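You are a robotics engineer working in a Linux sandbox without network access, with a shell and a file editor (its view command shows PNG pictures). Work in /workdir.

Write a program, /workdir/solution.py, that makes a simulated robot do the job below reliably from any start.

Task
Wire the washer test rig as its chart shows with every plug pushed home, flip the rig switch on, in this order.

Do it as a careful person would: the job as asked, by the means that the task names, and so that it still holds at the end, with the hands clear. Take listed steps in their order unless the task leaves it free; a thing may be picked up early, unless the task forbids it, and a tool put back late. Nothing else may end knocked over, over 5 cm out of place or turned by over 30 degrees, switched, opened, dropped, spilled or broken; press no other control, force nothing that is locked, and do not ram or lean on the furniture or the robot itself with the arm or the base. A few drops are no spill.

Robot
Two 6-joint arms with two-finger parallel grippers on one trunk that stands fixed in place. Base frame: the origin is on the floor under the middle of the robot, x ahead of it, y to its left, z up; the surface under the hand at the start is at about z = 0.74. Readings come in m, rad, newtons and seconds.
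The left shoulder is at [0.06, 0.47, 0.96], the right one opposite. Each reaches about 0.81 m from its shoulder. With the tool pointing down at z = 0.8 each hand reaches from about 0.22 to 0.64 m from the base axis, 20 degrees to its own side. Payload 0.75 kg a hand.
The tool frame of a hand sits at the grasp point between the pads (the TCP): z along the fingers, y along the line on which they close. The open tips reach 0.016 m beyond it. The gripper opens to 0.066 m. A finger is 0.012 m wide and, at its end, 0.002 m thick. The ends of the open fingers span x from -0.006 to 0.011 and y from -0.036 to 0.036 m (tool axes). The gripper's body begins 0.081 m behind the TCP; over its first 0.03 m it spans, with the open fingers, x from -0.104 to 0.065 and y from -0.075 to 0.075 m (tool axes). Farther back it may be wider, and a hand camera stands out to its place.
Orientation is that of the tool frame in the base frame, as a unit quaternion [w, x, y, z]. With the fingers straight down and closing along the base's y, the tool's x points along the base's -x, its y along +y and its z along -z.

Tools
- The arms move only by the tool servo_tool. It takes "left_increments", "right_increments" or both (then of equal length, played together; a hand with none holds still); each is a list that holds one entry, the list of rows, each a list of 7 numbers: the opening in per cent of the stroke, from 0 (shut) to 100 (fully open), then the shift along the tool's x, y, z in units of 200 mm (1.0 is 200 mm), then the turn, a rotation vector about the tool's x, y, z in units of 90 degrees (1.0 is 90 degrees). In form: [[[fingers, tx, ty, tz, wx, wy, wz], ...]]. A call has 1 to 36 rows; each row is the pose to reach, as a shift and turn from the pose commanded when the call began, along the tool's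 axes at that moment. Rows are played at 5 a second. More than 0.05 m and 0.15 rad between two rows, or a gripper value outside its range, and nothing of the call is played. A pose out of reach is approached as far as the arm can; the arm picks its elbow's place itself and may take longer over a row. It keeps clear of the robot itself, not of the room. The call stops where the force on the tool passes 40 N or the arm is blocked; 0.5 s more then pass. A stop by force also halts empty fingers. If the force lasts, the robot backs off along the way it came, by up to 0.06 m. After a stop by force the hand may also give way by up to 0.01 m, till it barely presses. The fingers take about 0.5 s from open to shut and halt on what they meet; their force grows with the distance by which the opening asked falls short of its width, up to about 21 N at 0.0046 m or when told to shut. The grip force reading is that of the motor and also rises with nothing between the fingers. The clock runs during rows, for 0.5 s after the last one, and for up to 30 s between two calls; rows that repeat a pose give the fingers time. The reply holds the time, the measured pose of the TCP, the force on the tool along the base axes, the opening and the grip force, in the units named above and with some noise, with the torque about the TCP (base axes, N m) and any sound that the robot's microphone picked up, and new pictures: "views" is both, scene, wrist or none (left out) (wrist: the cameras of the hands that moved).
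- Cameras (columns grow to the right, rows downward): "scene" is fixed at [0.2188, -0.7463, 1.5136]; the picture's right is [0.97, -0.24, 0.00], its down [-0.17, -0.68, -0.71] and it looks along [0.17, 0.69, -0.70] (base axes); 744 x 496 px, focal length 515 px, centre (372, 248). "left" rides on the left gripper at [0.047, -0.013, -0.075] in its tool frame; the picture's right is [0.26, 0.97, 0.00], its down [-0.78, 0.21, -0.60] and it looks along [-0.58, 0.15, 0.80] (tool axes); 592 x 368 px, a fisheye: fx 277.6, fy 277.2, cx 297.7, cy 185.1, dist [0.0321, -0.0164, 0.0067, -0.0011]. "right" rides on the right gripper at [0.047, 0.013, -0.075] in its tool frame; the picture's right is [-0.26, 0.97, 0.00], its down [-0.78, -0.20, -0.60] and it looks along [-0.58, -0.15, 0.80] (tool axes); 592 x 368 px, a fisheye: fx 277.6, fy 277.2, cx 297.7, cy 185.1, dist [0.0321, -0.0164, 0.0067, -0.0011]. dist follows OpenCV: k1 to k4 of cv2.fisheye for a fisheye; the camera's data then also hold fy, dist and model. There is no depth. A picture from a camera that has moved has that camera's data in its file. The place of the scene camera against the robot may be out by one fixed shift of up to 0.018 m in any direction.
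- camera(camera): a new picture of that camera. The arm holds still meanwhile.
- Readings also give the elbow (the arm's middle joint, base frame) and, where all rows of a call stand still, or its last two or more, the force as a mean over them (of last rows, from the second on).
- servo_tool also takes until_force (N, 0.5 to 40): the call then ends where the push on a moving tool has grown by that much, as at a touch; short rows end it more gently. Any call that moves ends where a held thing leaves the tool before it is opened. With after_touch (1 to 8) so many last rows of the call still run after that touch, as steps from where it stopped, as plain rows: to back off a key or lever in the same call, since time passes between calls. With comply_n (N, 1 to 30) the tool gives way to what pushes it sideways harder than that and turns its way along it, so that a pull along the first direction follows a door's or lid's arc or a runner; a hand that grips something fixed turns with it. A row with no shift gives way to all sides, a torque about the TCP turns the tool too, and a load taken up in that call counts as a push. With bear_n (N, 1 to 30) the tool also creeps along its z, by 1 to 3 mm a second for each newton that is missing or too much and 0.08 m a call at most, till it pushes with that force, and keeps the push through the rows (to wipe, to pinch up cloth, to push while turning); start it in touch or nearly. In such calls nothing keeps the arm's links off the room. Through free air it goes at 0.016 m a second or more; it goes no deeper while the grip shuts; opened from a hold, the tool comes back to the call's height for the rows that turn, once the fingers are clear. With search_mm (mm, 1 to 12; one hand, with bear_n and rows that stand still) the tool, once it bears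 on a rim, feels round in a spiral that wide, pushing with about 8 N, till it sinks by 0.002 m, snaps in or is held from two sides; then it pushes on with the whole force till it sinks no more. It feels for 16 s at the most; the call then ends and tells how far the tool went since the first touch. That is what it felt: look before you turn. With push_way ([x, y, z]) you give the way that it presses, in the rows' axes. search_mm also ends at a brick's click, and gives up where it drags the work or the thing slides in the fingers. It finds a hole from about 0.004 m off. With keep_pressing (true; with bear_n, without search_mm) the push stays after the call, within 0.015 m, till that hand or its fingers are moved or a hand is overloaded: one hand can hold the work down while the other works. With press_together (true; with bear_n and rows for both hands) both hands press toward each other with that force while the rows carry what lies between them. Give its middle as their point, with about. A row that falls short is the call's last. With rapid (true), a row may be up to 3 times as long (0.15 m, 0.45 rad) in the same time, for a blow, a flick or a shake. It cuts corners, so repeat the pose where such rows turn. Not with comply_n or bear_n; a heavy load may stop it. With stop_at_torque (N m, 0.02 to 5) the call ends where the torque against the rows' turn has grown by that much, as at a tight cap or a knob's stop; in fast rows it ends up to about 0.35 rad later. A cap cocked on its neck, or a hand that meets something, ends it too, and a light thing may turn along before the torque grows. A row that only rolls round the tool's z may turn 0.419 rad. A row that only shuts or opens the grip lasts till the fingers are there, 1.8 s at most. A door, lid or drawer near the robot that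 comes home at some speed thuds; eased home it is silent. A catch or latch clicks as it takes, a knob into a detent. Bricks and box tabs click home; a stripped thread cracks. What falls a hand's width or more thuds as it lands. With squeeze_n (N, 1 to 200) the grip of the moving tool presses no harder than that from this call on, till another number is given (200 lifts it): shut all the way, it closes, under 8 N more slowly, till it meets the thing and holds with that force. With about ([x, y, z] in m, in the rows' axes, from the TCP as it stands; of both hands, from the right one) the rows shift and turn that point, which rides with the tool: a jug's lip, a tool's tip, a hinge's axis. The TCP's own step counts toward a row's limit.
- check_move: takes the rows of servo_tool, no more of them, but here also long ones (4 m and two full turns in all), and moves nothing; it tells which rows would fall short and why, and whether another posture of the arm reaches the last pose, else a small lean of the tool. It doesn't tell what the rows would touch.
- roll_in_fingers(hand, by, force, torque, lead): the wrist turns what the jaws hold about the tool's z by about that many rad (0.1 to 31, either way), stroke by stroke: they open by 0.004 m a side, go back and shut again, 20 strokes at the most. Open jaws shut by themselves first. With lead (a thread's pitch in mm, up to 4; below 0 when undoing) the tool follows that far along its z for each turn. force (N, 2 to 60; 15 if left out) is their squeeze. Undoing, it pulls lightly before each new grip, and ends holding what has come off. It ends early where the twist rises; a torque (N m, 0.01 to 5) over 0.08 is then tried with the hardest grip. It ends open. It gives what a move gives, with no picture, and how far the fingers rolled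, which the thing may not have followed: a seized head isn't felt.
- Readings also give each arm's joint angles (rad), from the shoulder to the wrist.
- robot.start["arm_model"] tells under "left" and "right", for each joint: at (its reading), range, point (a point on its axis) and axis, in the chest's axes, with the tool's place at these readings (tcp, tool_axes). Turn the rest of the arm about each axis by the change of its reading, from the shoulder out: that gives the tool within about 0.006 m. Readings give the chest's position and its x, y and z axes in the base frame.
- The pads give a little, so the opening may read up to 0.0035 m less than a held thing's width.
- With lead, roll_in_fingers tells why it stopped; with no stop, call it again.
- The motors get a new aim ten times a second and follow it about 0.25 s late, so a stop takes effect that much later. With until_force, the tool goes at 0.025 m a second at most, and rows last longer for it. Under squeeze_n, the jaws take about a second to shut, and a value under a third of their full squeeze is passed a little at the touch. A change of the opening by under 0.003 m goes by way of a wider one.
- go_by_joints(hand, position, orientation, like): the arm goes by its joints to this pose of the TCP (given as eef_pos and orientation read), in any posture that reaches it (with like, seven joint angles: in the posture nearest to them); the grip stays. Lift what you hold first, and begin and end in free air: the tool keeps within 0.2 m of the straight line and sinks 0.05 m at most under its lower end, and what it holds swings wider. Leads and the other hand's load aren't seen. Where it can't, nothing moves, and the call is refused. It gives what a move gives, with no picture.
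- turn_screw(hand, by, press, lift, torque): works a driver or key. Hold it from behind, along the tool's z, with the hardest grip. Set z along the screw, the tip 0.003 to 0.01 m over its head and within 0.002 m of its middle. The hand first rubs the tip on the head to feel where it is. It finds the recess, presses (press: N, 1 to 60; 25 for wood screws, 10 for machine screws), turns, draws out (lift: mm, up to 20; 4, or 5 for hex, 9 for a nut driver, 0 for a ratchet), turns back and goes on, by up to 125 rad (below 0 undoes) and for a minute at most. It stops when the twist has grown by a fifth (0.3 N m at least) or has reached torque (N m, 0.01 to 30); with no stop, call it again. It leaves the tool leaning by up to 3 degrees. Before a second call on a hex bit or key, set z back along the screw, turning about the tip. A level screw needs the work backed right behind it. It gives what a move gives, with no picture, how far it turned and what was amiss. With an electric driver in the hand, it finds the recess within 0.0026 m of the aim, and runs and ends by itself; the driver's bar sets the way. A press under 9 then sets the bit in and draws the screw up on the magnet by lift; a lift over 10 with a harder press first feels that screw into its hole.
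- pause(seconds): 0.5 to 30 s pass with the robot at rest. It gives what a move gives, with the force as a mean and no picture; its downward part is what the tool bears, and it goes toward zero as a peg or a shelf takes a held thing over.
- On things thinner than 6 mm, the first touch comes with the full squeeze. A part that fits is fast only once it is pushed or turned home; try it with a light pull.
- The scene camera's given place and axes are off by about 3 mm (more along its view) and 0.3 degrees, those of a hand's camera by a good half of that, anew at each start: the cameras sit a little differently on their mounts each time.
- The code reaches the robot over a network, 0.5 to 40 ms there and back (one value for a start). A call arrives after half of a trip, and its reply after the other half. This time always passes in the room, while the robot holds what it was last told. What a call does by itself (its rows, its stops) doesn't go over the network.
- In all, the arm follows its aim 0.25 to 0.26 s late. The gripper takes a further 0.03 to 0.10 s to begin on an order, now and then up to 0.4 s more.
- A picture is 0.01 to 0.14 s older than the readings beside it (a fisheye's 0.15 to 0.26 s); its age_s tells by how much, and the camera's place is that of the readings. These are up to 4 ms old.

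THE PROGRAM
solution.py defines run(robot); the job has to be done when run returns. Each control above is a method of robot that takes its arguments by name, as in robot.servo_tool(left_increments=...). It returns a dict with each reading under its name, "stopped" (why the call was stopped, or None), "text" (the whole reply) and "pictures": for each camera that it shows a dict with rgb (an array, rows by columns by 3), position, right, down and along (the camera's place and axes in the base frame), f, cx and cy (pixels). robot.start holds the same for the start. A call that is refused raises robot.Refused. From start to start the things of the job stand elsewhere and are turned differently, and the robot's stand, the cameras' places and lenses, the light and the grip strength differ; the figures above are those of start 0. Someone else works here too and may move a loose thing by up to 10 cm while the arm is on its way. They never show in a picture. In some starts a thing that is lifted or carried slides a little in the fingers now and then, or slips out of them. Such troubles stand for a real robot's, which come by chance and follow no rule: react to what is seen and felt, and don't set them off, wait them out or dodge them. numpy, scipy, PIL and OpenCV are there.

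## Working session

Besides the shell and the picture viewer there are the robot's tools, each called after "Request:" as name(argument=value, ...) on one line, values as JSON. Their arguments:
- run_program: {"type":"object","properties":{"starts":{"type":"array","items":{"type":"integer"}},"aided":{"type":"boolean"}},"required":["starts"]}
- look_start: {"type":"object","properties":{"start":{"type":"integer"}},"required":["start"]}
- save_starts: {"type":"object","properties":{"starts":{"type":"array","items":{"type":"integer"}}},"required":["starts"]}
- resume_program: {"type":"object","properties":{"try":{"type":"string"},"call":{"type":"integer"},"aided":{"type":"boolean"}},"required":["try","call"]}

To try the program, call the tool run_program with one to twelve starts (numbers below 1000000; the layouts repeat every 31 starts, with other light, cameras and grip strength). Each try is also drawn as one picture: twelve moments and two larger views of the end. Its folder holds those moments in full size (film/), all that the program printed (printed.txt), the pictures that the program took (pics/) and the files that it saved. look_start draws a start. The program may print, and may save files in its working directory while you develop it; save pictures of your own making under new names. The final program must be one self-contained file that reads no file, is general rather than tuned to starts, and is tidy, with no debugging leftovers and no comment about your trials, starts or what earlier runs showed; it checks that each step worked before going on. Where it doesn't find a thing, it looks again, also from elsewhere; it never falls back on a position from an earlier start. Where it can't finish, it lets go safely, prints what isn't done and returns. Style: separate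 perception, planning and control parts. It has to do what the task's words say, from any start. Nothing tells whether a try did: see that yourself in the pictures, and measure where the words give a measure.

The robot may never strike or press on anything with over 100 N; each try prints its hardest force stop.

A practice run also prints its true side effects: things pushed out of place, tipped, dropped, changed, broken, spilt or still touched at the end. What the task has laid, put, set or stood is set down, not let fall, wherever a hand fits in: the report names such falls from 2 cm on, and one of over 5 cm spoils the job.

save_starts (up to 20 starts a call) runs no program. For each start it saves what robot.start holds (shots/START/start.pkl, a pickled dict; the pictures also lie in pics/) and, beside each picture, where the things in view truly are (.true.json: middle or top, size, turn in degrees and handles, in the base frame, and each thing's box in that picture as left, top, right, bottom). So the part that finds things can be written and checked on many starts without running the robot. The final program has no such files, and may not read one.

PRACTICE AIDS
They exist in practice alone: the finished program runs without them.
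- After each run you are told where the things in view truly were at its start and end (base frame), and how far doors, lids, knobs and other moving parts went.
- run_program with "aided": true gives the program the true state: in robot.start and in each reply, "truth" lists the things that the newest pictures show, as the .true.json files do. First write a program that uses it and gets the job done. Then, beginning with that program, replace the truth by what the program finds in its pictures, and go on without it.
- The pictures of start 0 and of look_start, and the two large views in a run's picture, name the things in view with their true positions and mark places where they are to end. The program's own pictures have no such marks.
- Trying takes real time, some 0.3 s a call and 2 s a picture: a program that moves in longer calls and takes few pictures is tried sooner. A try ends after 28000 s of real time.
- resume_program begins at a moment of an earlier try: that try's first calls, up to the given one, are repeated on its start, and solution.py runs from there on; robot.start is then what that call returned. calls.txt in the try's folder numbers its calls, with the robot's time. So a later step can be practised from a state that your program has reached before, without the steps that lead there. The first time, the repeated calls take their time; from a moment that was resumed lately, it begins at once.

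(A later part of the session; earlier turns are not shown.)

View /workdir/v/c0.png

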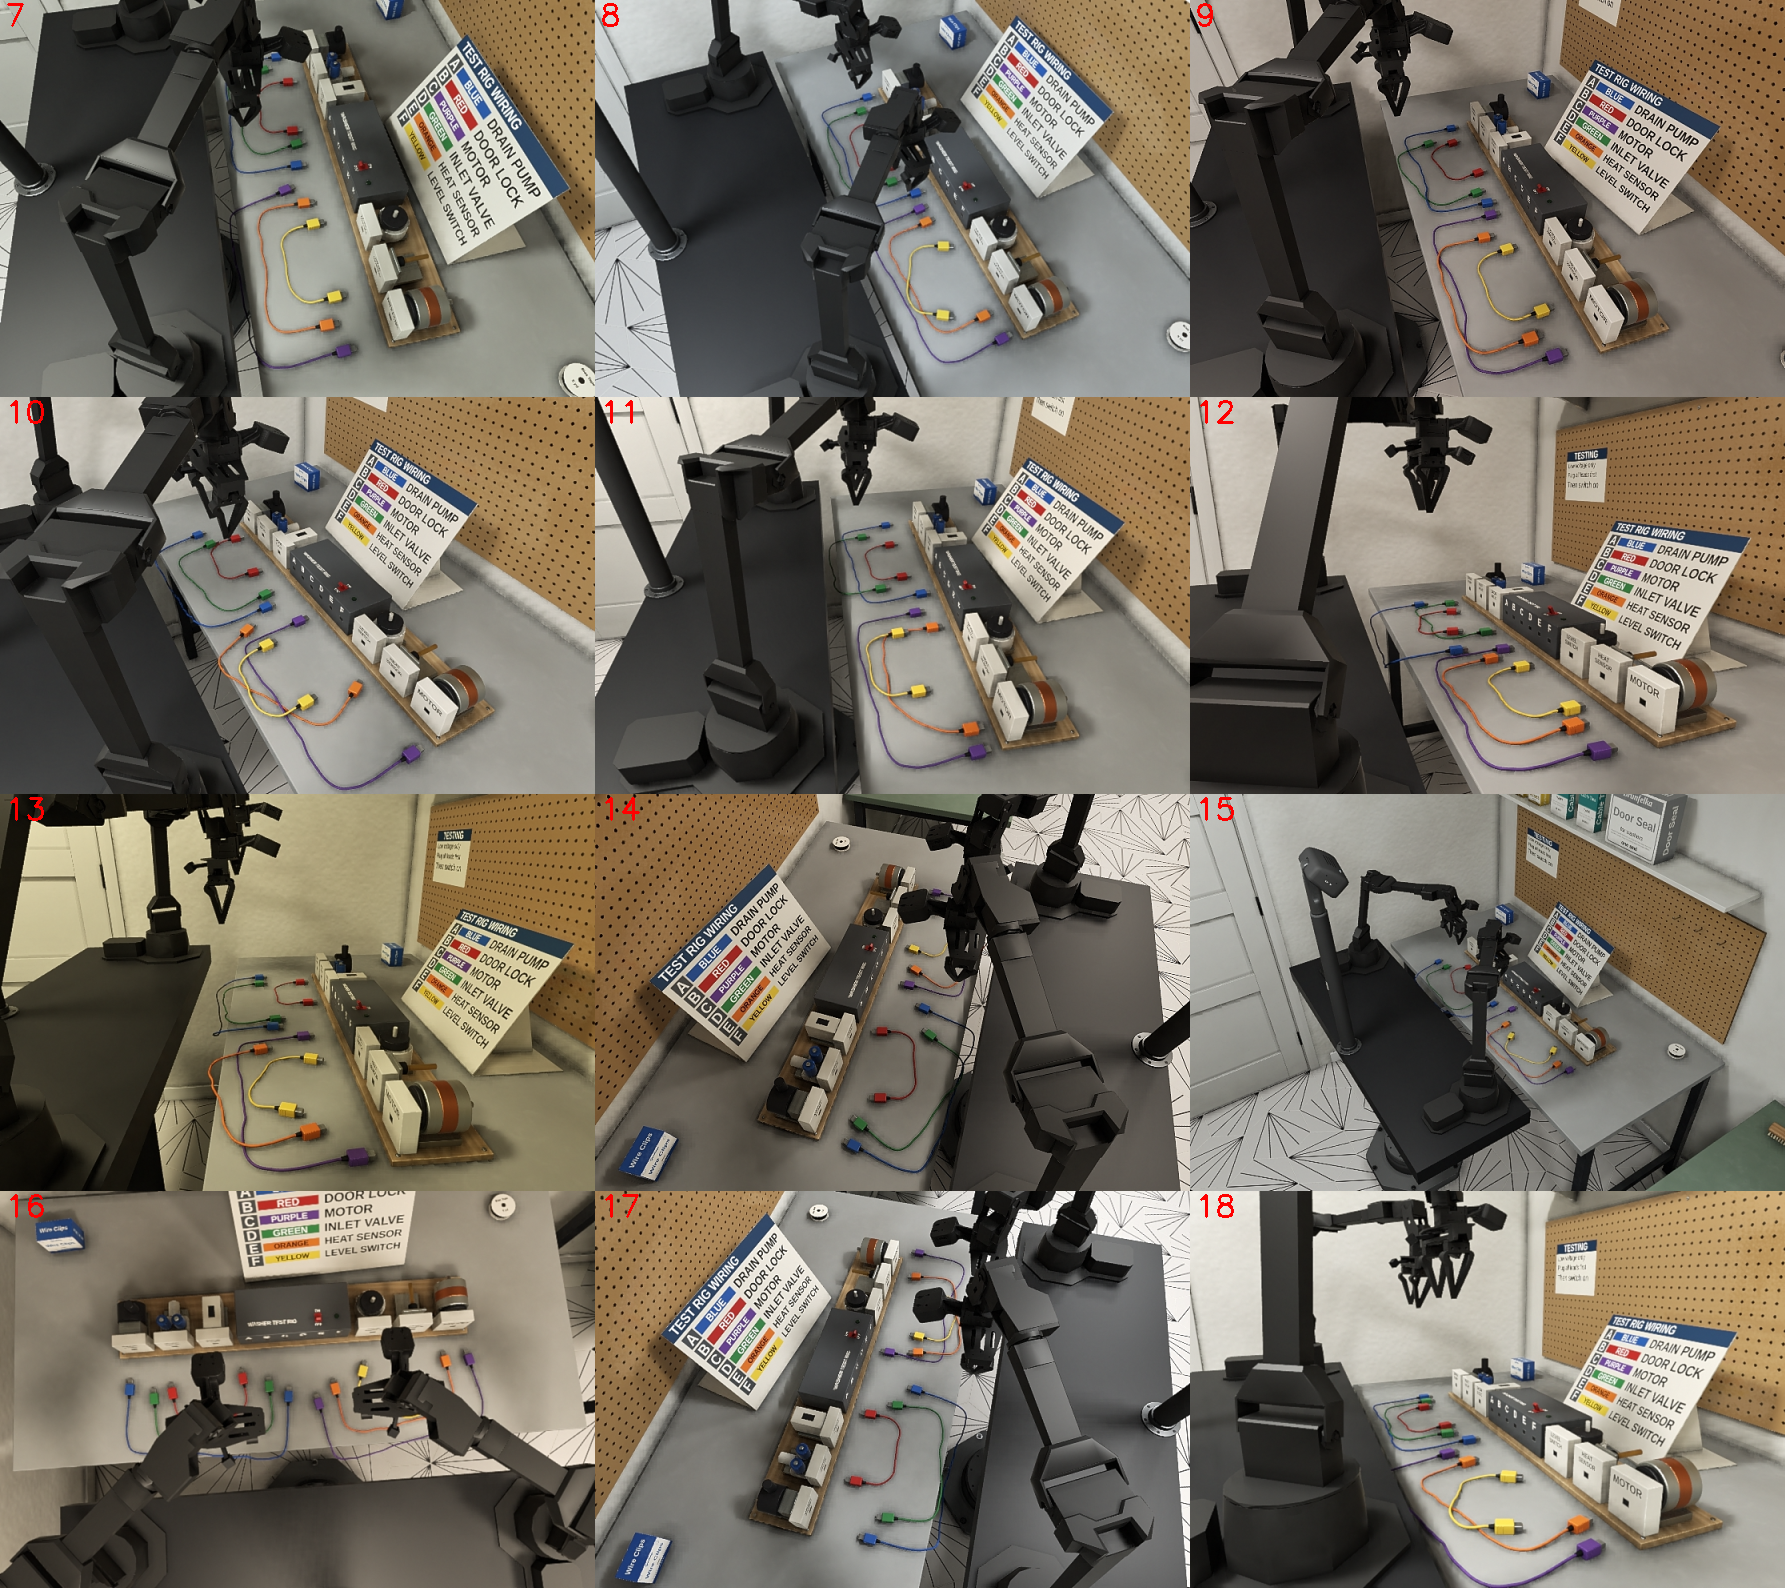

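View /workdir/v/c1.png

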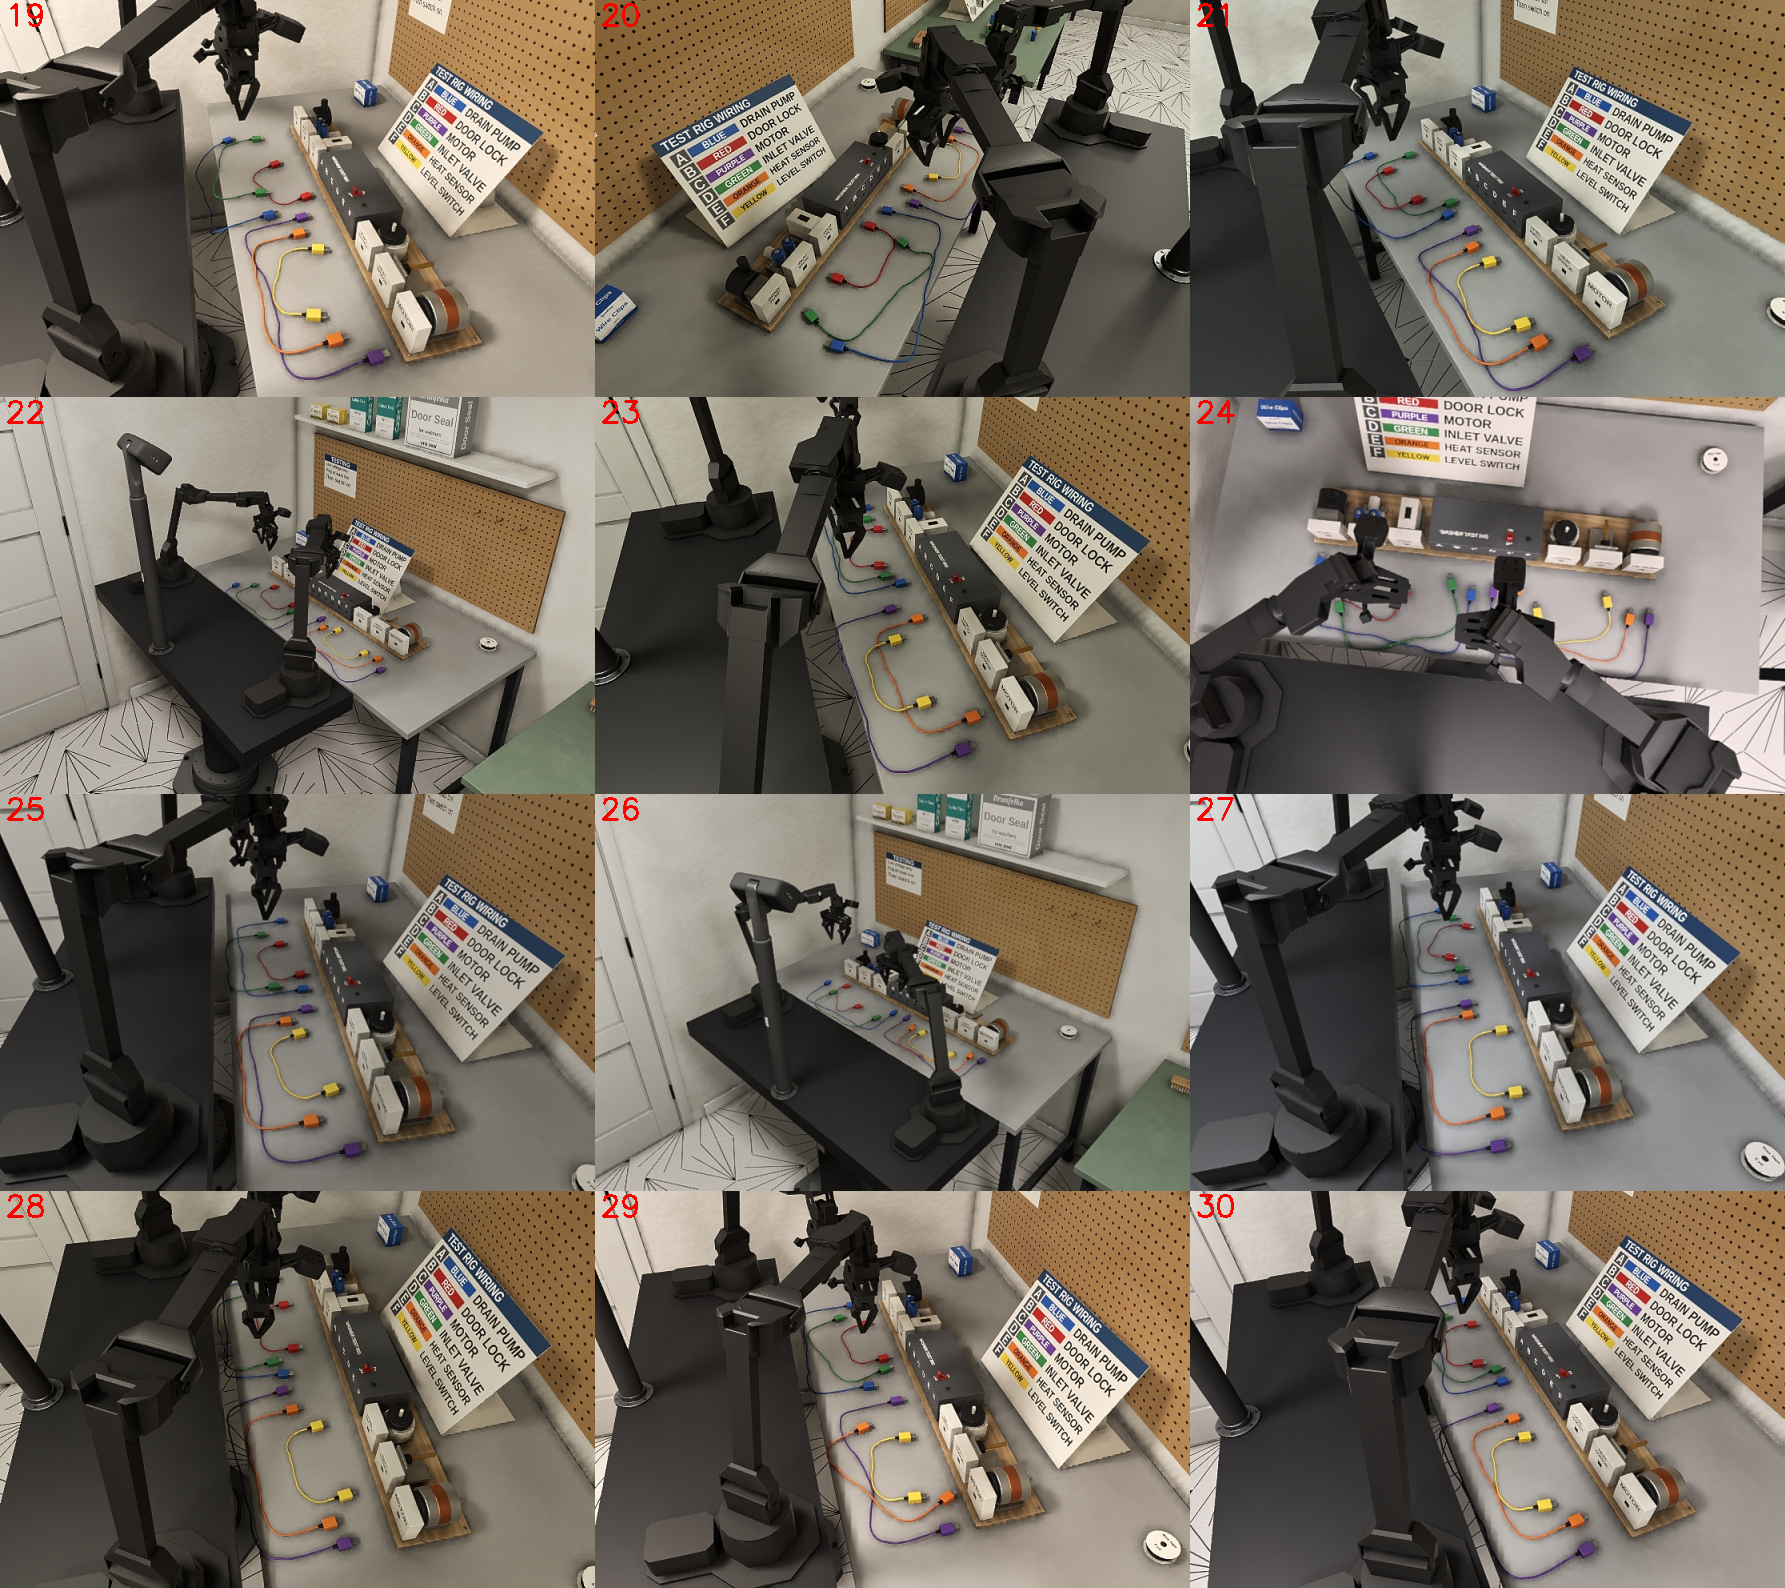

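```bash
cd /workdir && cat > solution.py <<'EOF'
import numpy as np, pickle, os, sys, time
from scipy.spatial.transform import Rotation as Ro

def quat(q): return Ro.from_quat([q[1],q[2],q[3],q[0]]).as_matrix()
def tool(tilt, yaw=0):
    return Ro.from_euler('z',yaw,degrees=True).as_matrix()@Ro.from_euler('y',-tilt,degrees=True).as_matrix()@np.diag([-1.,1,-1])
LOG=[]
class Arm:
    def __init__(s,robot,h):
        s.r=robot;s.h=h;s.p=np.array(robot.start[h+'_eef_pos']);s.R=quat(robot.start[h+'_orientation']);s.g=100
    def go(s,p,R,g=None,step=0.03,views='wrist',hold=2,**kw):
        g=s.g if g is None else g
        d=s.R.T@(np.array(p)-s.p); w=Ro.from_matrix(s.R.T@R).as_rotvec()
        n=max(1,int(np.ceil(max(np.linalg.norm(d)/step,np.linalg.norm(w)/0.12))))
        rows=[[g,*(d*k/n/0.2),*(w*k/n/(np.pi/2))] for k in list(range(1,n+1))+[n]*hold]
        rows=[[float(x) for x in r] for r in rows]
        t=time.time()
        o=s.r.servo_tool(**{s.h+'_increments':[rows]},views=views,**kw)
        s.p=np.array(p,float);s.R=R;s.g=g
        e=np.array(o[s.h+'_eef_pos'])-s.p
        print(s.h,np.round(p,3),'err mm',np.round(e*1000,1),'deg',np.round(np.degrees(Ro.from_matrix(quat(o[s.h+'_orientation'])@R.T).as_rotvec()),2),o[s.h+'_force'],o['stopped'],round(o['t'],1),round(time.time()-t,1))
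        LOG.append((s.h,s.p.copy(),s.R.copy(),o))
        return o
def run(robot):
    print(os.getcwd(),sys.path,os.listdir('.'),dir(robot))
    L,R=Arm(robot,'left'),Arm(robot,'right')
    o=R.go([0.3,-0.35,1.0],tool(0)); print(o['text'])
    for y in (0.1,0.25,0.4):
        L.go([0.38,y,0.92],tool(10))
    for y in (0.4,0.35,0.3,0.25,0.2,0.15,0.1,0.05,0.0,-0.05):
        L.go([0.45,y,0.83],tool(20))
    for y in (-0.05,0.0,0.05,0.1,0.17,0.25,0.33):
        L.go([0.49,y,0.80],tool(15))
    L.go([0.40,0.33,0.9],tool(10))
    L.go([0.3,0.35,1.0],tool(0))
    for y in (-0.4,-0.25,-0.1):
        R.go([0.38,y,0.92],tool(10))
    for y in (0.05,0,-0.05,-0.1,-0.15,-0.2,-0.25,-0.3,-0.35):
        R.go([0.45,y,0.83],tool(20))
    for y in (-0.33,-0.25,-0.17,-0.1,-0.05,0):
        R.go([0.49,y,0.80],tool(15))
    R.go([0.47,-0.05,0.88],tool(10))
    R.go([0.54,-0.05,0.89],tool(10))
    R.go([0.54,-0.1,0.89],tool(10))
    R.go([0.54,0,0.89],tool(10))
    R.go([0.45,0,1.0],tool(45))
    o=robot.camera(camera='scene'); print(o['text'])
    pickle.dump(LOG,open('log.pkl','wb'))
EOF
```

```text
(no output)
```

Request:
run_program(starts=[0])

```text
start 0: the program ran to its end; ended at 70 s after 47 calls; force stops 0; side effects: none; picture: runs/003_start0/film.png
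truly, at the start (base frame, m): blue lead middle [0.305, 0.26, 0.743]; blue plug middle [0.398, 0.042, 0.748], turned -100.0 degrees; blue plug middle [0.464, 0.437, 0.748], turned -100.0 degrees; green lead middle [0.333, 0.226, 0.743]; green plug middle [0.456, 0.101, 0.748], turned -80.0 degrees; green plug middle [0.404, 0.387, 0.748], turned -80.0 degrees; red lead middle [0.362, 0.227, 0.743]; red plug middle [0.452, 0.158, 0.748], turned -75.0 degrees; red plug middle [0.405, 0.331, 0.748], turned -75.0 degrees; yellow lead middle [0.379, -0.247, 0.744]; yellow plug middle [0.452, -0.163, 0.748], turned -94.0 degrees; yellow plug middle [0.447, -0.335, 0.748], turned -90.0 degrees; orange lead middle [0.379, -0.245, 0.744]; orange plug middle [0.472, -0.099, 0.748], turned -88.0 degrees; orange plug middle [0.481, -0.389, 0.748], turned -91.0 degrees; purple lead middle [0.299, -0.266, 0.742]
truly, at the end (base frame, m): blue lead middle [0.305, 0.26, 0.743]; blue plug middle [0.398, 0.042, 0.748], turned -100.0 degrees; blue plug middle [0.464, 0.437, 0.748], turned -100.0 degrees; green lead middle [0.333, 0.226, 0.743]; green plug middle [0.456, 0.101, 0.748], turned -80.0 degrees; green plug middle [0.404, 0.387, 0.748], turned -80.0 degrees; red lead middle [0.362, 0.227, 0.743]; red plug middle [0.452, 0.158, 0.748], turned -75.0 degrees; red plug middle [0.405, 0.331, 0.748], turned -75.0 degrees; yellow lead middle [0.379, -0.247, 0.744]; yellow plug middle [0.452, -0.163, 0.748], turned -94.0 degrees; yellow plug middle [0.447, -0.335, 0.748], turned -90.0 degrees; orange lead middle [0.379, -0.245, 0.744]; orange plug middle [0.472, -0.099, 0.748], turned -88.0 degrees; orange plug middle [0.481, -0.389, 0.748], turned -91.0 degrees; purple lead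 middle [0.299, -0.266, 0.742]
 [2.5, -1.3, -4.9] None 35.5 2.2
right [ 0.38 -0.4   0.92] err mm [0.3 2.4 4. ] deg [ 1.02 -0.67  0.2 ] [0.1, -0.1, 4.5] None 37.4 2.0
right [ 0.38 -0.25  0.92] err mm [-0.9 -0.7  2.1] deg [0.8  0.02 0.07] [-6.0, -4.8, -1.4] None 39.5 1.9
right [ 0.38 -0.1   0.92] err mm [ 0.3 -2.5  2.7] deg [0.46 0.02 0.04] [-6.5, -9.7, -2.1] None 41.4 2.0
right [0.45 0.05 0.83] err mm [-3.  -8.3 24.3] deg [ 1.17  0.3  -0.03] [-3.6, -7.6, 4.0] None 43.3 2.4
right [0.45 0.   0.83] err mm [ -9.5 -13.5 -14. ] deg [-1.39  2.05 -0.01] [9.0, 12.0, -3.2] None 44.8 1.6
right [ 0.45 -0.05  0.83] err mm [ -9.7 -12.4 -11.7] deg [-1.13  2.05 -0.2 ] [6.0, 8.9, -3.6] None 46.1 1.8
right [ 0.45 -0.1   0.83] err mm [ -9.9 -10.7  -7.4] deg [-0.88  2.17 -0.27] [7.9, 9.7, -3.2] None 47.4 1.5
right [ 0.45 -0.15  0.83] err mm [ -9.4 -10.5  -5.8] deg [-0.64  2.05 -0.35] [7.3, 8.0, -3.9] None 48.7 1.5
right [ 0.45 -0.2   0.83] err mm [ -8.7 -11.4  -3.5] deg [-0.43  2.05 -0.19] [7.6, 7.3, -3.3] None 50.0 1.5
right [ 0.45 -0.25  0.83] err mm [ -8.1 -10.3  -3. ] deg [-0.34  2.05 -0.06] [7.1, 5.4, -3.6] None 51.3 1.8
right [ 0.45 -0.3   0.83] err mm [ -7.1 -10.1  -4.2] deg [ 0.02  2.17 -0.11] [6.8, 3.7, -3.3] None 52.6 1.7
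right [ 0.45 -0.35  0.83] err mm [ -7.4 -10.   -3.5] deg [ 0.36  2.05 -0.05] [7.5, 3.0, -3.2] None 53.9 1.6
right [ 0.49 -0.33  0.8 ] err mm [ -7.1 -11.    6.8] deg [ 0.73  0.64 -0.25] [-6.8, -4.0, 0.7] None 55.2 1.5
right [ 0.49 -0.25  0.8 ] err mm [ -8.1 -11.    8.2] deg [ 0.73  0.75 -0.25] [-7.3, -4.0, 1.1] None 56.8 2.1
right [ 0.49 -0.17  0.8 ] err mm [ -8.2 -11.9   8. ] deg [ 0.71  0.64 -0.14] [-7.8, -6.8, 2.5] None 58.3 1.8
right [ 0.49 -0.1   0.8 ] err mm [ -6.1 -11.9   9.6] deg [ 0.6   0.64 -0.15] [-8.9, -8.0, 1.4] None 59.8 1.7
right [ 0.49 -0.05  0.8 ] err mm [ -5.  -12.1   9.1] deg [ 0.36  0.64 -0.07] [-9.0, -11.2, 0.8] None 61.1 1.6
right [0.49 0.   0.8 ] err mm [ -4.6 -12.5   9. ] deg [ 0.24  0.64 -0.08] [-12.3, -15.9, 0.4] None 62.4 1.9
right [ 0.47 -0.05  0.88] err mm [ -7.5 -13.  -12.2] deg [-1.41  2.2   0.34] [3.5, 4.3, -2.2] None 64.1 1.8
right [ 0.54 -0.05  0.89] err mm [-19.8  -9.7   7.9] deg [0.79 0.24 0.18] [-7.0, -6.5, 0.6] None 65.2 1.5
right [ 0.54 -0.1   0.89] err mm [-21.4 -10.8 -15. ] deg [-0.81  2.2   0.04] [14.8, 12.2, -0.6] None 66.7 1.4
right [0.54 0.   0.89] err mm [-20.7 -61.3   5.8] deg [0.56 0.94 0.16] [-7.0, -6.4, 0.1] None 67.8 1.6
right [0.45 0.   1.  ] err mm [-19.  -61.8  -9.9] deg [-0.93  1.82 -0.14] [6.9, 10.9, 0.5] None 70.0 1.8
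taken
```

```bash
cd /workdir && ls runs/003_start0 runs/003_start0/film; head -70 runs/003_start0/printed.txt; head -20 runs/003_start0/calls.txt; ls runs/003_start0/pics | head -8
```

```text
runs/003_start0:
calls.txt
film
film.png
log.pkl
pics
printed.txt
solution.py

runs/003_start0/film:
00_0s.png
01_5s.png
02_16s.png
03_21s.png
04_27s.png
05_34s.png
06_45s.png
07_50s.png
08_55s.png
09_61s.png
10_70s.png
11_70s.png
right [ 0.3  -0.35  1.  ] err mm [ 0.2  0.5 -2.4] deg [ 0.23  0.69 -0.11] [6.8, 5.3, 2.6] None 2.7 2.5
t: 2.7
left_eef_pos: [0.2702, 0.1066, 1.1045]
left_orientation: [-0.002, 0.001, 1.0, 0.004]
left_force: [2.8, -3.5, 3.6]
left_mean force: [2.28, -4.59, 3.66]
left_ft_torque: [0.19, 0.14, 0.04]
left_opening: 0.066
left_grip_force: 0.0
left_joint angles: [1.045, 0.241, 0.0, 1.105, 0.0, 1.806, 1.044]
left_elbow: [0.1243, 0.3583, 1.2379]
right_eef_pos: [0.3002, -0.3495, 0.9976]
right_orientation: [-0.006, 0.001, 1.0, 0.002]
right_force: [6.8, 5.3, 2.6]
right_mean force: [6.58, 3.74, 1.88]
right_ft_torque: [-0.13, 0.19, -0.02]
right_opening: 0.0662
right_grip_force: 0.0
right_joint angles: [0.457, -0.267, 0.0, 2.065, 0.01, 1.353, 0.457]
right_elbow: [0.0418, -0.4791, 1.2628]
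right joints allow a turn about the tool's z of: [2.618, -3.491]
chest position: [0.0001, 0.0, 0.9599]
chest axes: [[1.0, 0.0, 0.0], [0.0, 1.0, 0.0], [0.0, 0.0, 1.0]]
left [0.38 0.1  0.92] err mm [-1.2 -1.4  7.4] deg [-0.59 -0.1   0.18] [0.0, -1.1, 3.6] None 5.2 2.9
left [0.38 0.25 0.92] err mm [-0.1  0.1 -7.1] deg [0.56 1.17 0.16] [6.9, -5.0, -1.0] None 7.2 2.3
left [0.38 0.4  0.92] err mm [-1.6 -0.8 -6.2] deg [-0.35  1.28  0.08] [6.3, -3.1, -0.6] None 9.3 2.0
left [0.45 0.4  0.83] err mm [-5.  -2.2 -0.2] deg [-0.88  0.66 -0.27] [-5.2, 1.5, 3.4] None 11.0 1.7
left [0.45 0.35 0.83] err mm [-2.2  0.1  2.5] deg [-1.06  0.19  0.05] [-6.4, 3.2, 0.6] None 12.3 1.7
left [0.45 0.3  0.83] err mm [-1.7  0.8  2.5] deg [-0.94  0.19  0.07] [-5.5, 4.3, 0.9] None 13.6 1.7
left [0.45 0.25 0.83] err mm [-2.  -0.1  1.1] deg [-0.94  0.19  0.07] [-6.0, 4.8, 1.6] None 14.9 1.9
left [0.45 0.2  0.83] err mm [ 1.2 -0.1  2.3] deg [-0.72  0.08  0.11] [-5.5, 5.6, 0.4] None 16.2 1.5
left [0.45 0.15 0.83] err mm [0.5 0.6 2.6] deg [-0.58 -0.04  0.01] [-5.5, 7.2, 1.0] None 17.5 2.1
left [0.45 0.1  0.83] err mm [2.1 1.  3.4] deg [-0.34 -0.15 -0.06] [-5.4, 7.4, 1.2] None 18.9 1.4
left [0.45 0.05 0.83] err mm [0.7 2.4 2.9] deg [-0.25 -0.15  0.07] [-7.0, 10.0, 0.3] None 20.2 1.6
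left [0.45 0.   0.83] err mm [0.6 2.8 2.5] deg [-0.25 -0.15  0.07] [-8.6, 12.7, 1.2] None 21.5 1.5
left [ 0.45 -0.05  0.83] err mm [ 1.6 11.8  2.9] deg [-0.15 -0.15  0.21] [-4.9, 7.9, 0.7] None 22.4 1.6
left [ 0.49 -0.05  0.8 ] err mm [-38.1  11.3  32.5] deg [-0.14 -5.15  0.21] [0.4, -0.1, 1.9] None 23.1 1.4
left [0.49 0.   0.8 ] err mm [-44.2  14.9   7.6] deg [ 1.32 -3.42 -0.4 ] [8.8, -14.0, -3.6] None 24.5 1.9
left [0.49 0.05 0.8 ] err mm [-44.1  13.6  10. ] deg [ 0.92 -3.42  0.01] [7.3, -10.1, -3.3] None 25.8 1.8
left [0.49 0.1  0.8 ] err mm [-42.7  12.1  11.1] deg [ 0.8 -3.3  0.1] [7.5, -8.9, -2.6] None 27.1 1.8
left [0.49 0.17 0.8 ] err mm [-44.3  11.   15.1] deg [ 0.44 -3.3   0.17] [6.7, -7.3, -4.0] None 28.7 1.9
left [0.49 0.25 0.8 ] err mm [-42.4  10.6  16.6] deg [ 0.14 -3.42 -0.21] [7.2, -5.3, -3.4] None 30.2 1.7
left [0.49 0.33 0.8 ] err mm [-42.4   8.7  15.7] deg [-0.34 -3.3  -0.04] [6.8, -4.2, -4.5] None 31.7 1.6
left [0.4  0.33 0.9 ] err mm [-48.4  11.8  13.5] deg [-0.67 -4.36 -0.29] [7.3, -3.5, -1.9] None 33.6 2.1
left [0.3  0.35 1.  ] err mm [-56.   14.    3.9] deg [-0.23 -4.24  0.11] [2.5, -1.3, -4.9] None 35.5 2.2
right [ 0.38 -0.4   0.92] err mm [0.3 2.4 4. ] deg [ 1.02 -0.67  0.2 ] [0.1, -0.1, 4.5] None 37.4 2.0
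right [ 0.38 -0.25  0.92] err mm [-0.9 -0.7  2.1] deg [0.8  0.02 0.07] [-6.0, -4.8, -1.4] None 39.5 1.9
right [ 0.38 -0.1   0.92] err mm [ 0.3 -2.5  2.7] deg [0.46 0.02 0.04] [-6.5, -9.7, -2.1] None 41.4 2.0
right [0.45 0.05 0.83] err mm [-3.  -8.3 24.3] deg [ 1.17  0.3  -0.03] [-3.6, -7.6, 4.0] None 43.3 2.4
right [0.45 0.   0.83] err mm [ -9.5 -13.5 -14. ] deg [-1.39  2.05 -0.01] [9.0, 12.0, -3.2] None 44.8 1.6
right [ 0.45 -0.05  0.83] err mm [ -9.7 -12.4 -11.7] deg [-1.13  2.05 -0.2 ] [6.0, 8.9, -3.6] None 46.1 1.8
right [ 0.45 -0.1   0.83] err mm [ -9.9 -10.7  -7.4] deg [-0.88  2.17 -0.27] [7.9, 9.7, -3.2] None 47.4 1.5
right [ 0.45 -0.15  0.83] err mm [ -9.4 -10.5  -5.8] deg [-0.64  2.05 -0.35] [7.3, 8.0, -3.9] None 48.7 1.5
right [ 0.45 -0.2   0.83] err mm [ -8.7 -11.4  -3.5] deg [-0.43  2.05 -0.19] [7.6, 7.3, -3.3] None 50.0 1.5
right [ 0.45 -0.25  0.83] err mm [ -8.1 -10.3  -3. ] deg [-0.34  2.05 -0.06] [7.1, 5.4, -3.6] None 51.3 1.8
right [ 0.45 -0.3   0.83] err mm [ -7.1 -10.1  -4.2] deg [ 0.02  2.17 -0.11] [6.8, 3.7, -3.3] None 52.6 1.7
right [ 0.45 -0.35  0.83] err mm [ -7.4 -10.   -3.5] deg [ 0.36  2.05 -0.05] [7.5, 3.0, -3.2] None 53.9 1.6
right [ 0.49 -0.33  0.8 ] err mm [ -7.1 -11.    6.8] deg [ 0.73  0.64 -0.25] [-6.8, -4.0, 0.7] None 55.2 1.5
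right [ 0.49 -0.25  0.8 ] err mm [ -8.1 -11.    8.2] deg [ 0.73  0.75 -0.25] [-7.3, -4.0, 1.1] None 56.8 2.1
right [ 0.49 -0.17  0.8 ] err mm [ -8.2 -11.9   8. ] deg [ 0.71  0.64 -0.14] [-7.8, -6.8, 2.5] None 58.3 1.8
right [ 0.49 -0.1   0.8 ] err mm [ -6.1 -11.9   9.6] deg [ 0.6   0.64 -0.15] [-8.9, -8.0, 1.4] None 59.8 1.7
right [ 0.49 -0.05  0.8 ] err mm [ -5.  -12.1   9.1] deg [ 0.36  0.64 -0.07] [-9.0, -11.2, 0.8] None 61.1 1.6
right [0.49 0.   0.8 ] err mm [ -4.6 -12.5   9. ] deg [ 0.24  0.64 -0.08] [-12.3, -15.9, 0.4] None 62.4 1.9
right [ 0.47 -0.05  0.88] err mm [ -7.5 -13.  -12.2] deg [-1.41  2.2   0.34] [3.5, 4.3, -2.2] None 64.1 1.8
right [ 0.54 -0.05  0.89] err mm [-19.8  -9.7   7.9] deg [0.79 0.24 0.18] [-7.0, -6.5, 0.6] None 65.2 1.5
right [ 0.54 -0.1   0.89] err mm [-21.4 -10.8 -15. ] deg [-0.81  2.2   0.04] [14.8, 12.2, -0.6] None 66.7 1.4
right [0.54 0.   0.89] err mm [-20.7 -61.3   5.8] deg [0.56 0.94 0.16] [-7.0, -6.4, 0.1] None 67.8 1.6
right [0.45 0.   1.  ] err mm [-19.  -61.8  -9.9] deg [-0.93  1.82 -0.14] [6.9, 10.9, 0.5] None 70.0 1.8
taken
1 2.7 s servo_tool
2 5.2 s servo_tool
3 7.2 s servo_tool
4 9.3 s servo_tool
5 11.0 s servo_tool
6 12.3 s servo_tool
7 13.6 s servo_tool
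8 14.9 s servo_tool
9 16.2 s servo_tool
10 17.5 s servo_tool
11 18.9 s servo_tool
12 20.2 s servo_tool
13 21.5 s servo_tool
14 22.4 s servo_tool
15 23.1 s servo_tool
16 24.5 s servo_tool
17 25.8 s servo_tool
18 27.1 s servo_tool
19 28.7 s servo_tool
20 30.2 s servo_tool
000_left.json
000_left.png
000_right.json
000_right.png
000_scene.json
000_scene.png
001_right.json
001_right.png
```

View /workdir/runs/003_start0/film.png

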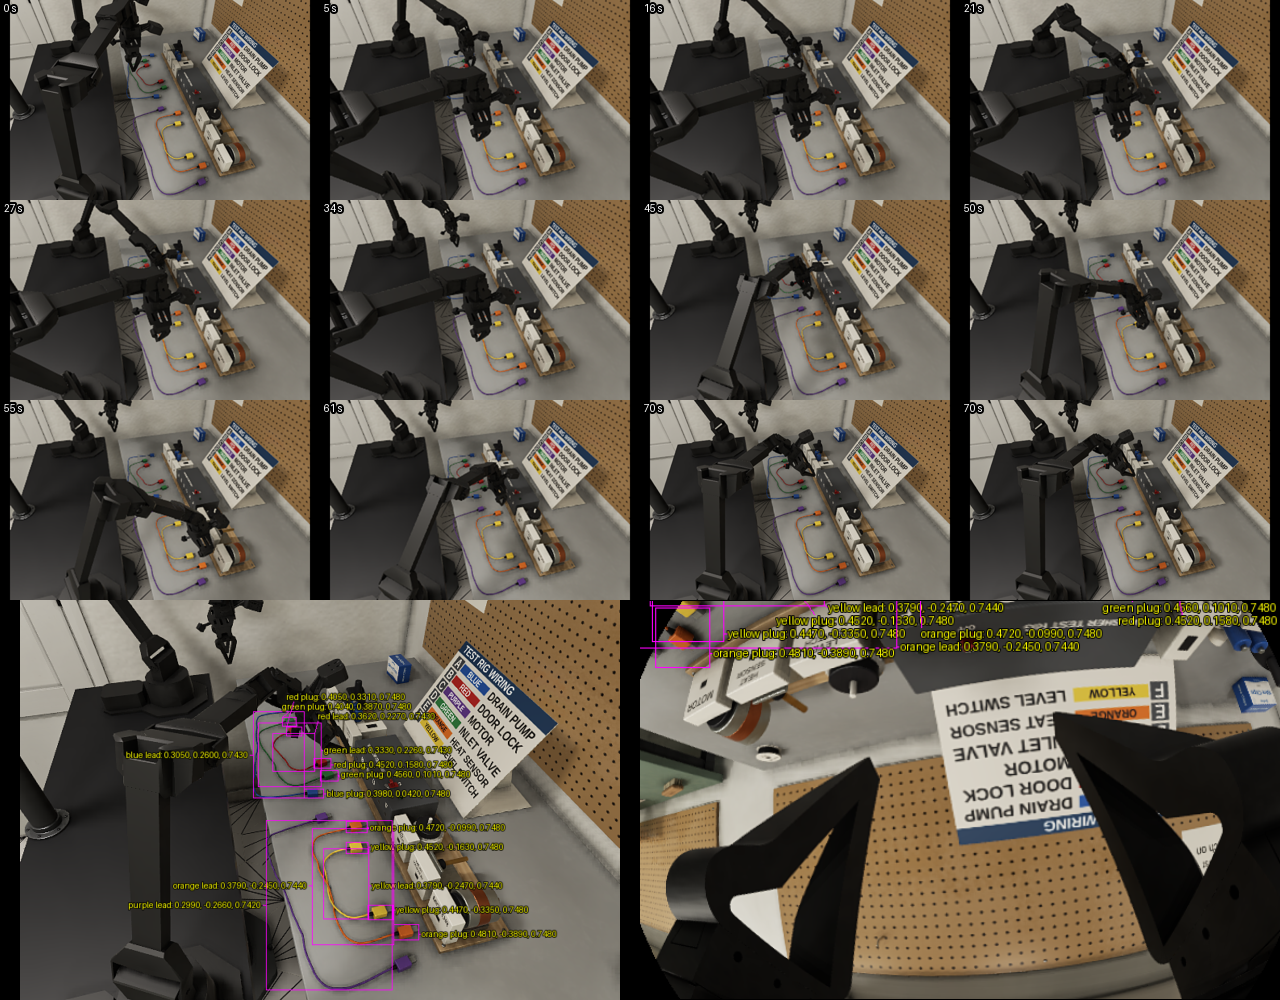

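```bash
cd /workdir && cat > mont.py <<'EOF'
import cv2,numpy as np,sys,glob
def mont(ims,cols,out,scale=1,labels=None):
    ims=[cv2.resize(i,None,fx=scale,fy=scale,interpolation=cv2.INTER_CUBIC if scale>=1 else cv2.INTER_AREA) for i in ims]
    h=max(i.shape[0] for i in ims);w=max(i.shape[1] for i in ims)
    ims=[np.ascontiguousarray(np.pad(i,((0,h-i.shape[0]),(0,w-i.shape[1]),(0,0)))) for i in ims]
    if labels is not None:
        for i,l in zip(ims,labels): cv2.putText(i,str(l),(4,16),0,.55,(0,255,255),1,cv2.LINE_AA)
    while len(ims)%cols: ims.append(np.zeros_like(ims[0]))
    cv2.imwrite(out,np.vstack([np.hstack(ims[i:i+cols]) for i in range(0,len(ims),cols)]))
if __name__=='__main__':
    run,cols,scale=sys.argv[1],int(sys.argv[2]),float(sys.argv[3])
    run=glob.glob(f'runs/{int(run):03d}_*')[0]
    ims=[];lab=[]
    for n in sys.argv[4:]:
        for f in sorted(glob.glob(f'{run}/pics/{int(n):03d}_*.png')):
            im=cv2.imread(f)
            if 'scene' not in f: im=im[::-1,::-1]
            ims.append(im);lab.append(f.split('/')[-1])
    mont(ims,cols,'v/m.png',scale,lab)
EOF
python3 mont.py 3 3 1 2 3 5 8 11 12 16 18 20 30 34 42
```

```text
(no output)
```

View /workdir/v/m.png

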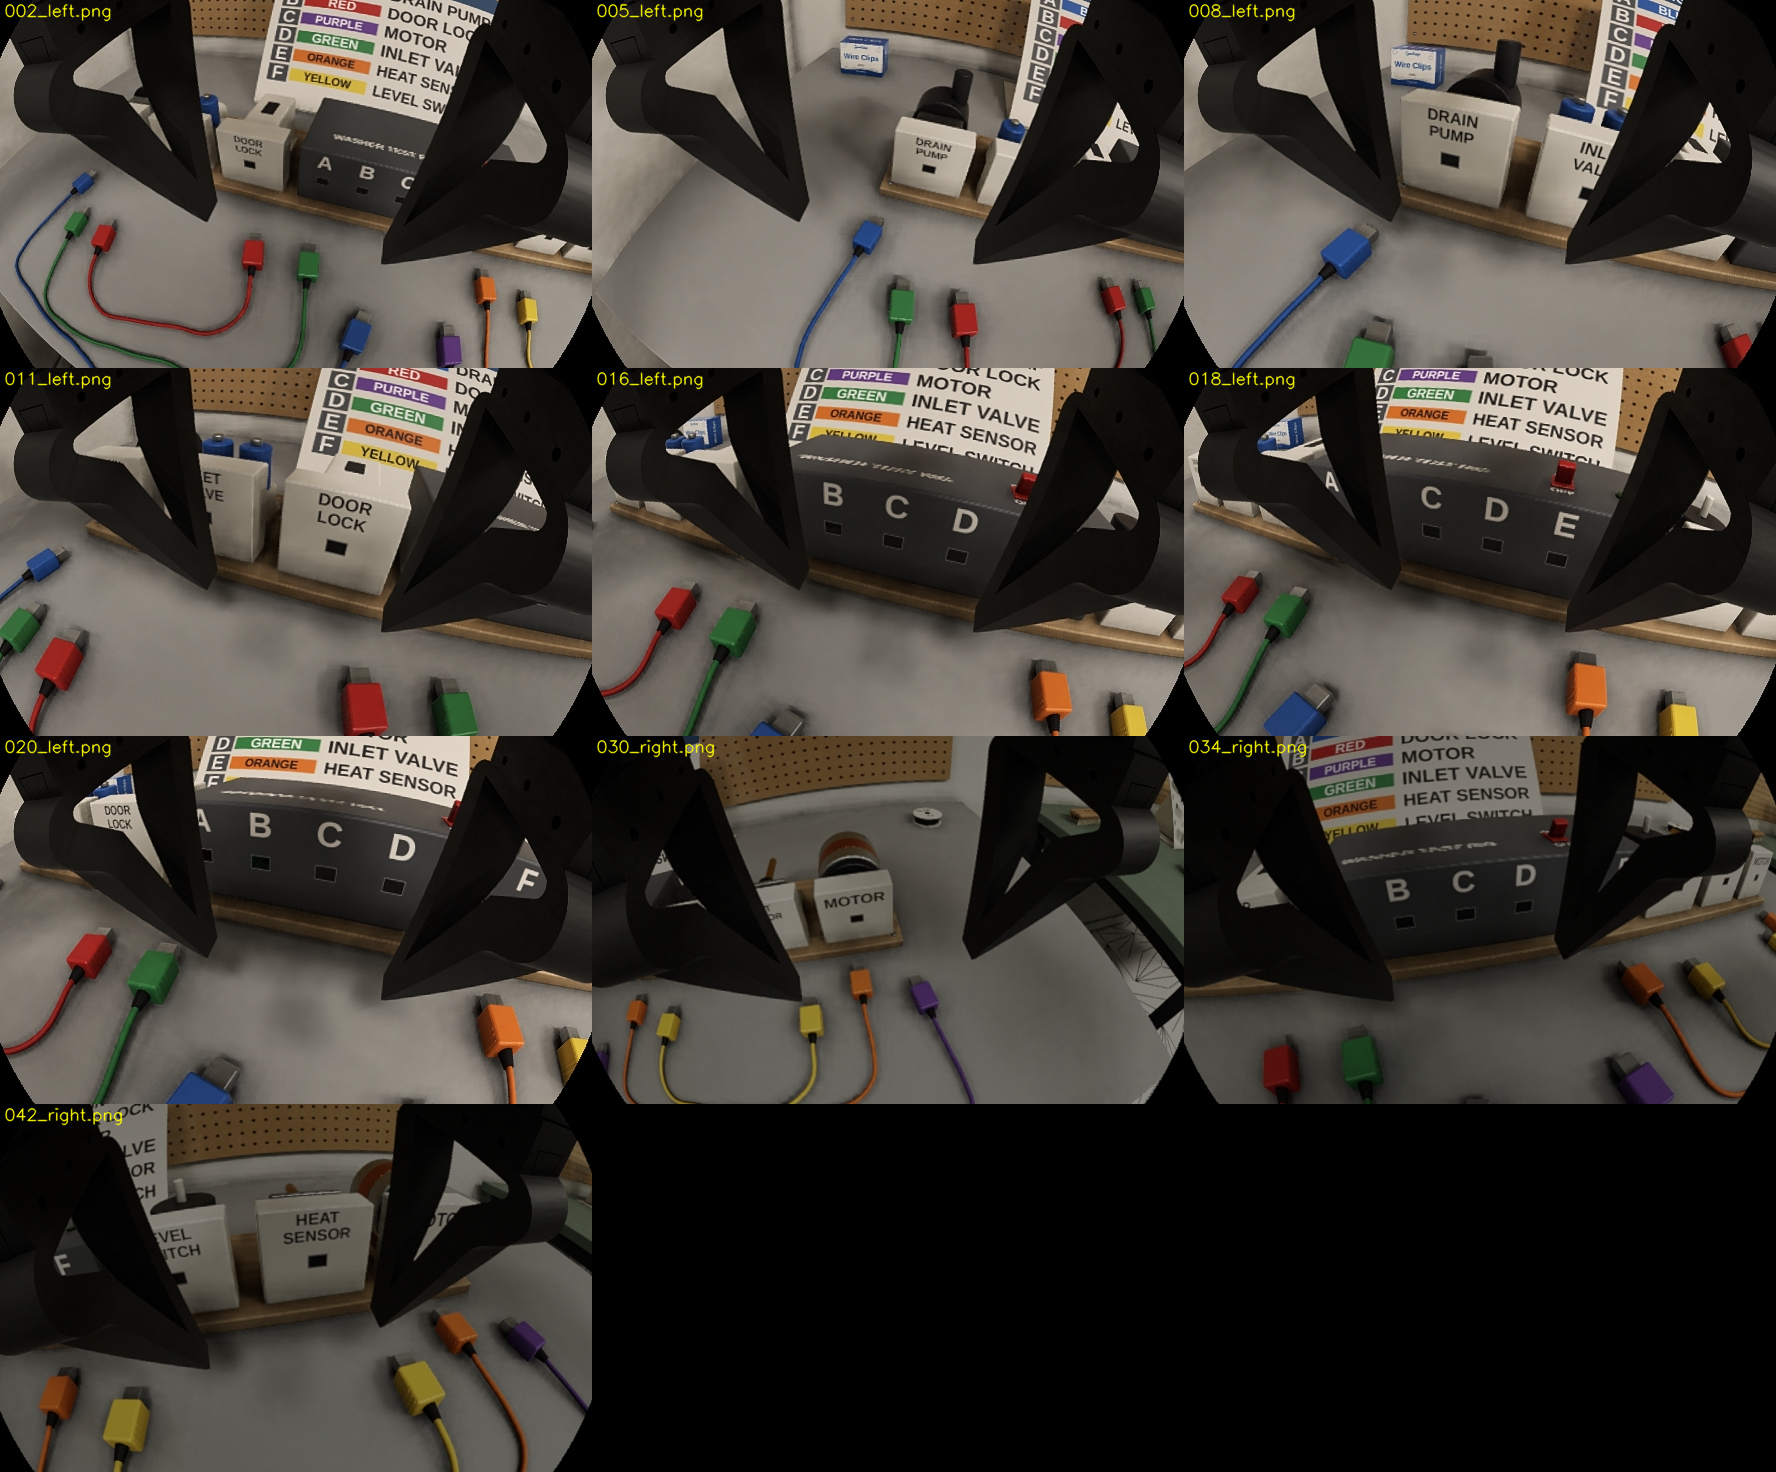

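```bash
cd /workdir && python3 -c "
import cv2,numpy as np,glob
from mont import mont
def ld(n): return cv2.imread(glob.glob(f'runs/003_start0/pics/{n:03d}_*.png')[0])[::-1,::-1]
def g(i,k=1.0): return np.clip(255*(i/255.*k)**0.7,0,255).astype(np.uint8)
ims=[g(ld(20))[60:180,220:420],g(ld(11))[110:230,240:440],g(ld(16))[190:310,20:220],g(ld(18))[70:190,290:490],g(ld(42),1.5)[240:360,370:570],g(ld(8))[205:325,70:270]]
mont(ims,2,'v/m.png',4)
"; ls runs/003_start0/pics | tail -20
```

```text
048_right.json
048_right.png
049_right.json
049_right.png
050_right.json
050_right.png
052_right.json
052_right.png
053_right.json
053_right.png
054_right.json
054_right.png
055_right.json
055_right.png
057_right.json
057_right.png
058_right.json
058_right.png
059_scene.json
059_scene.png
```

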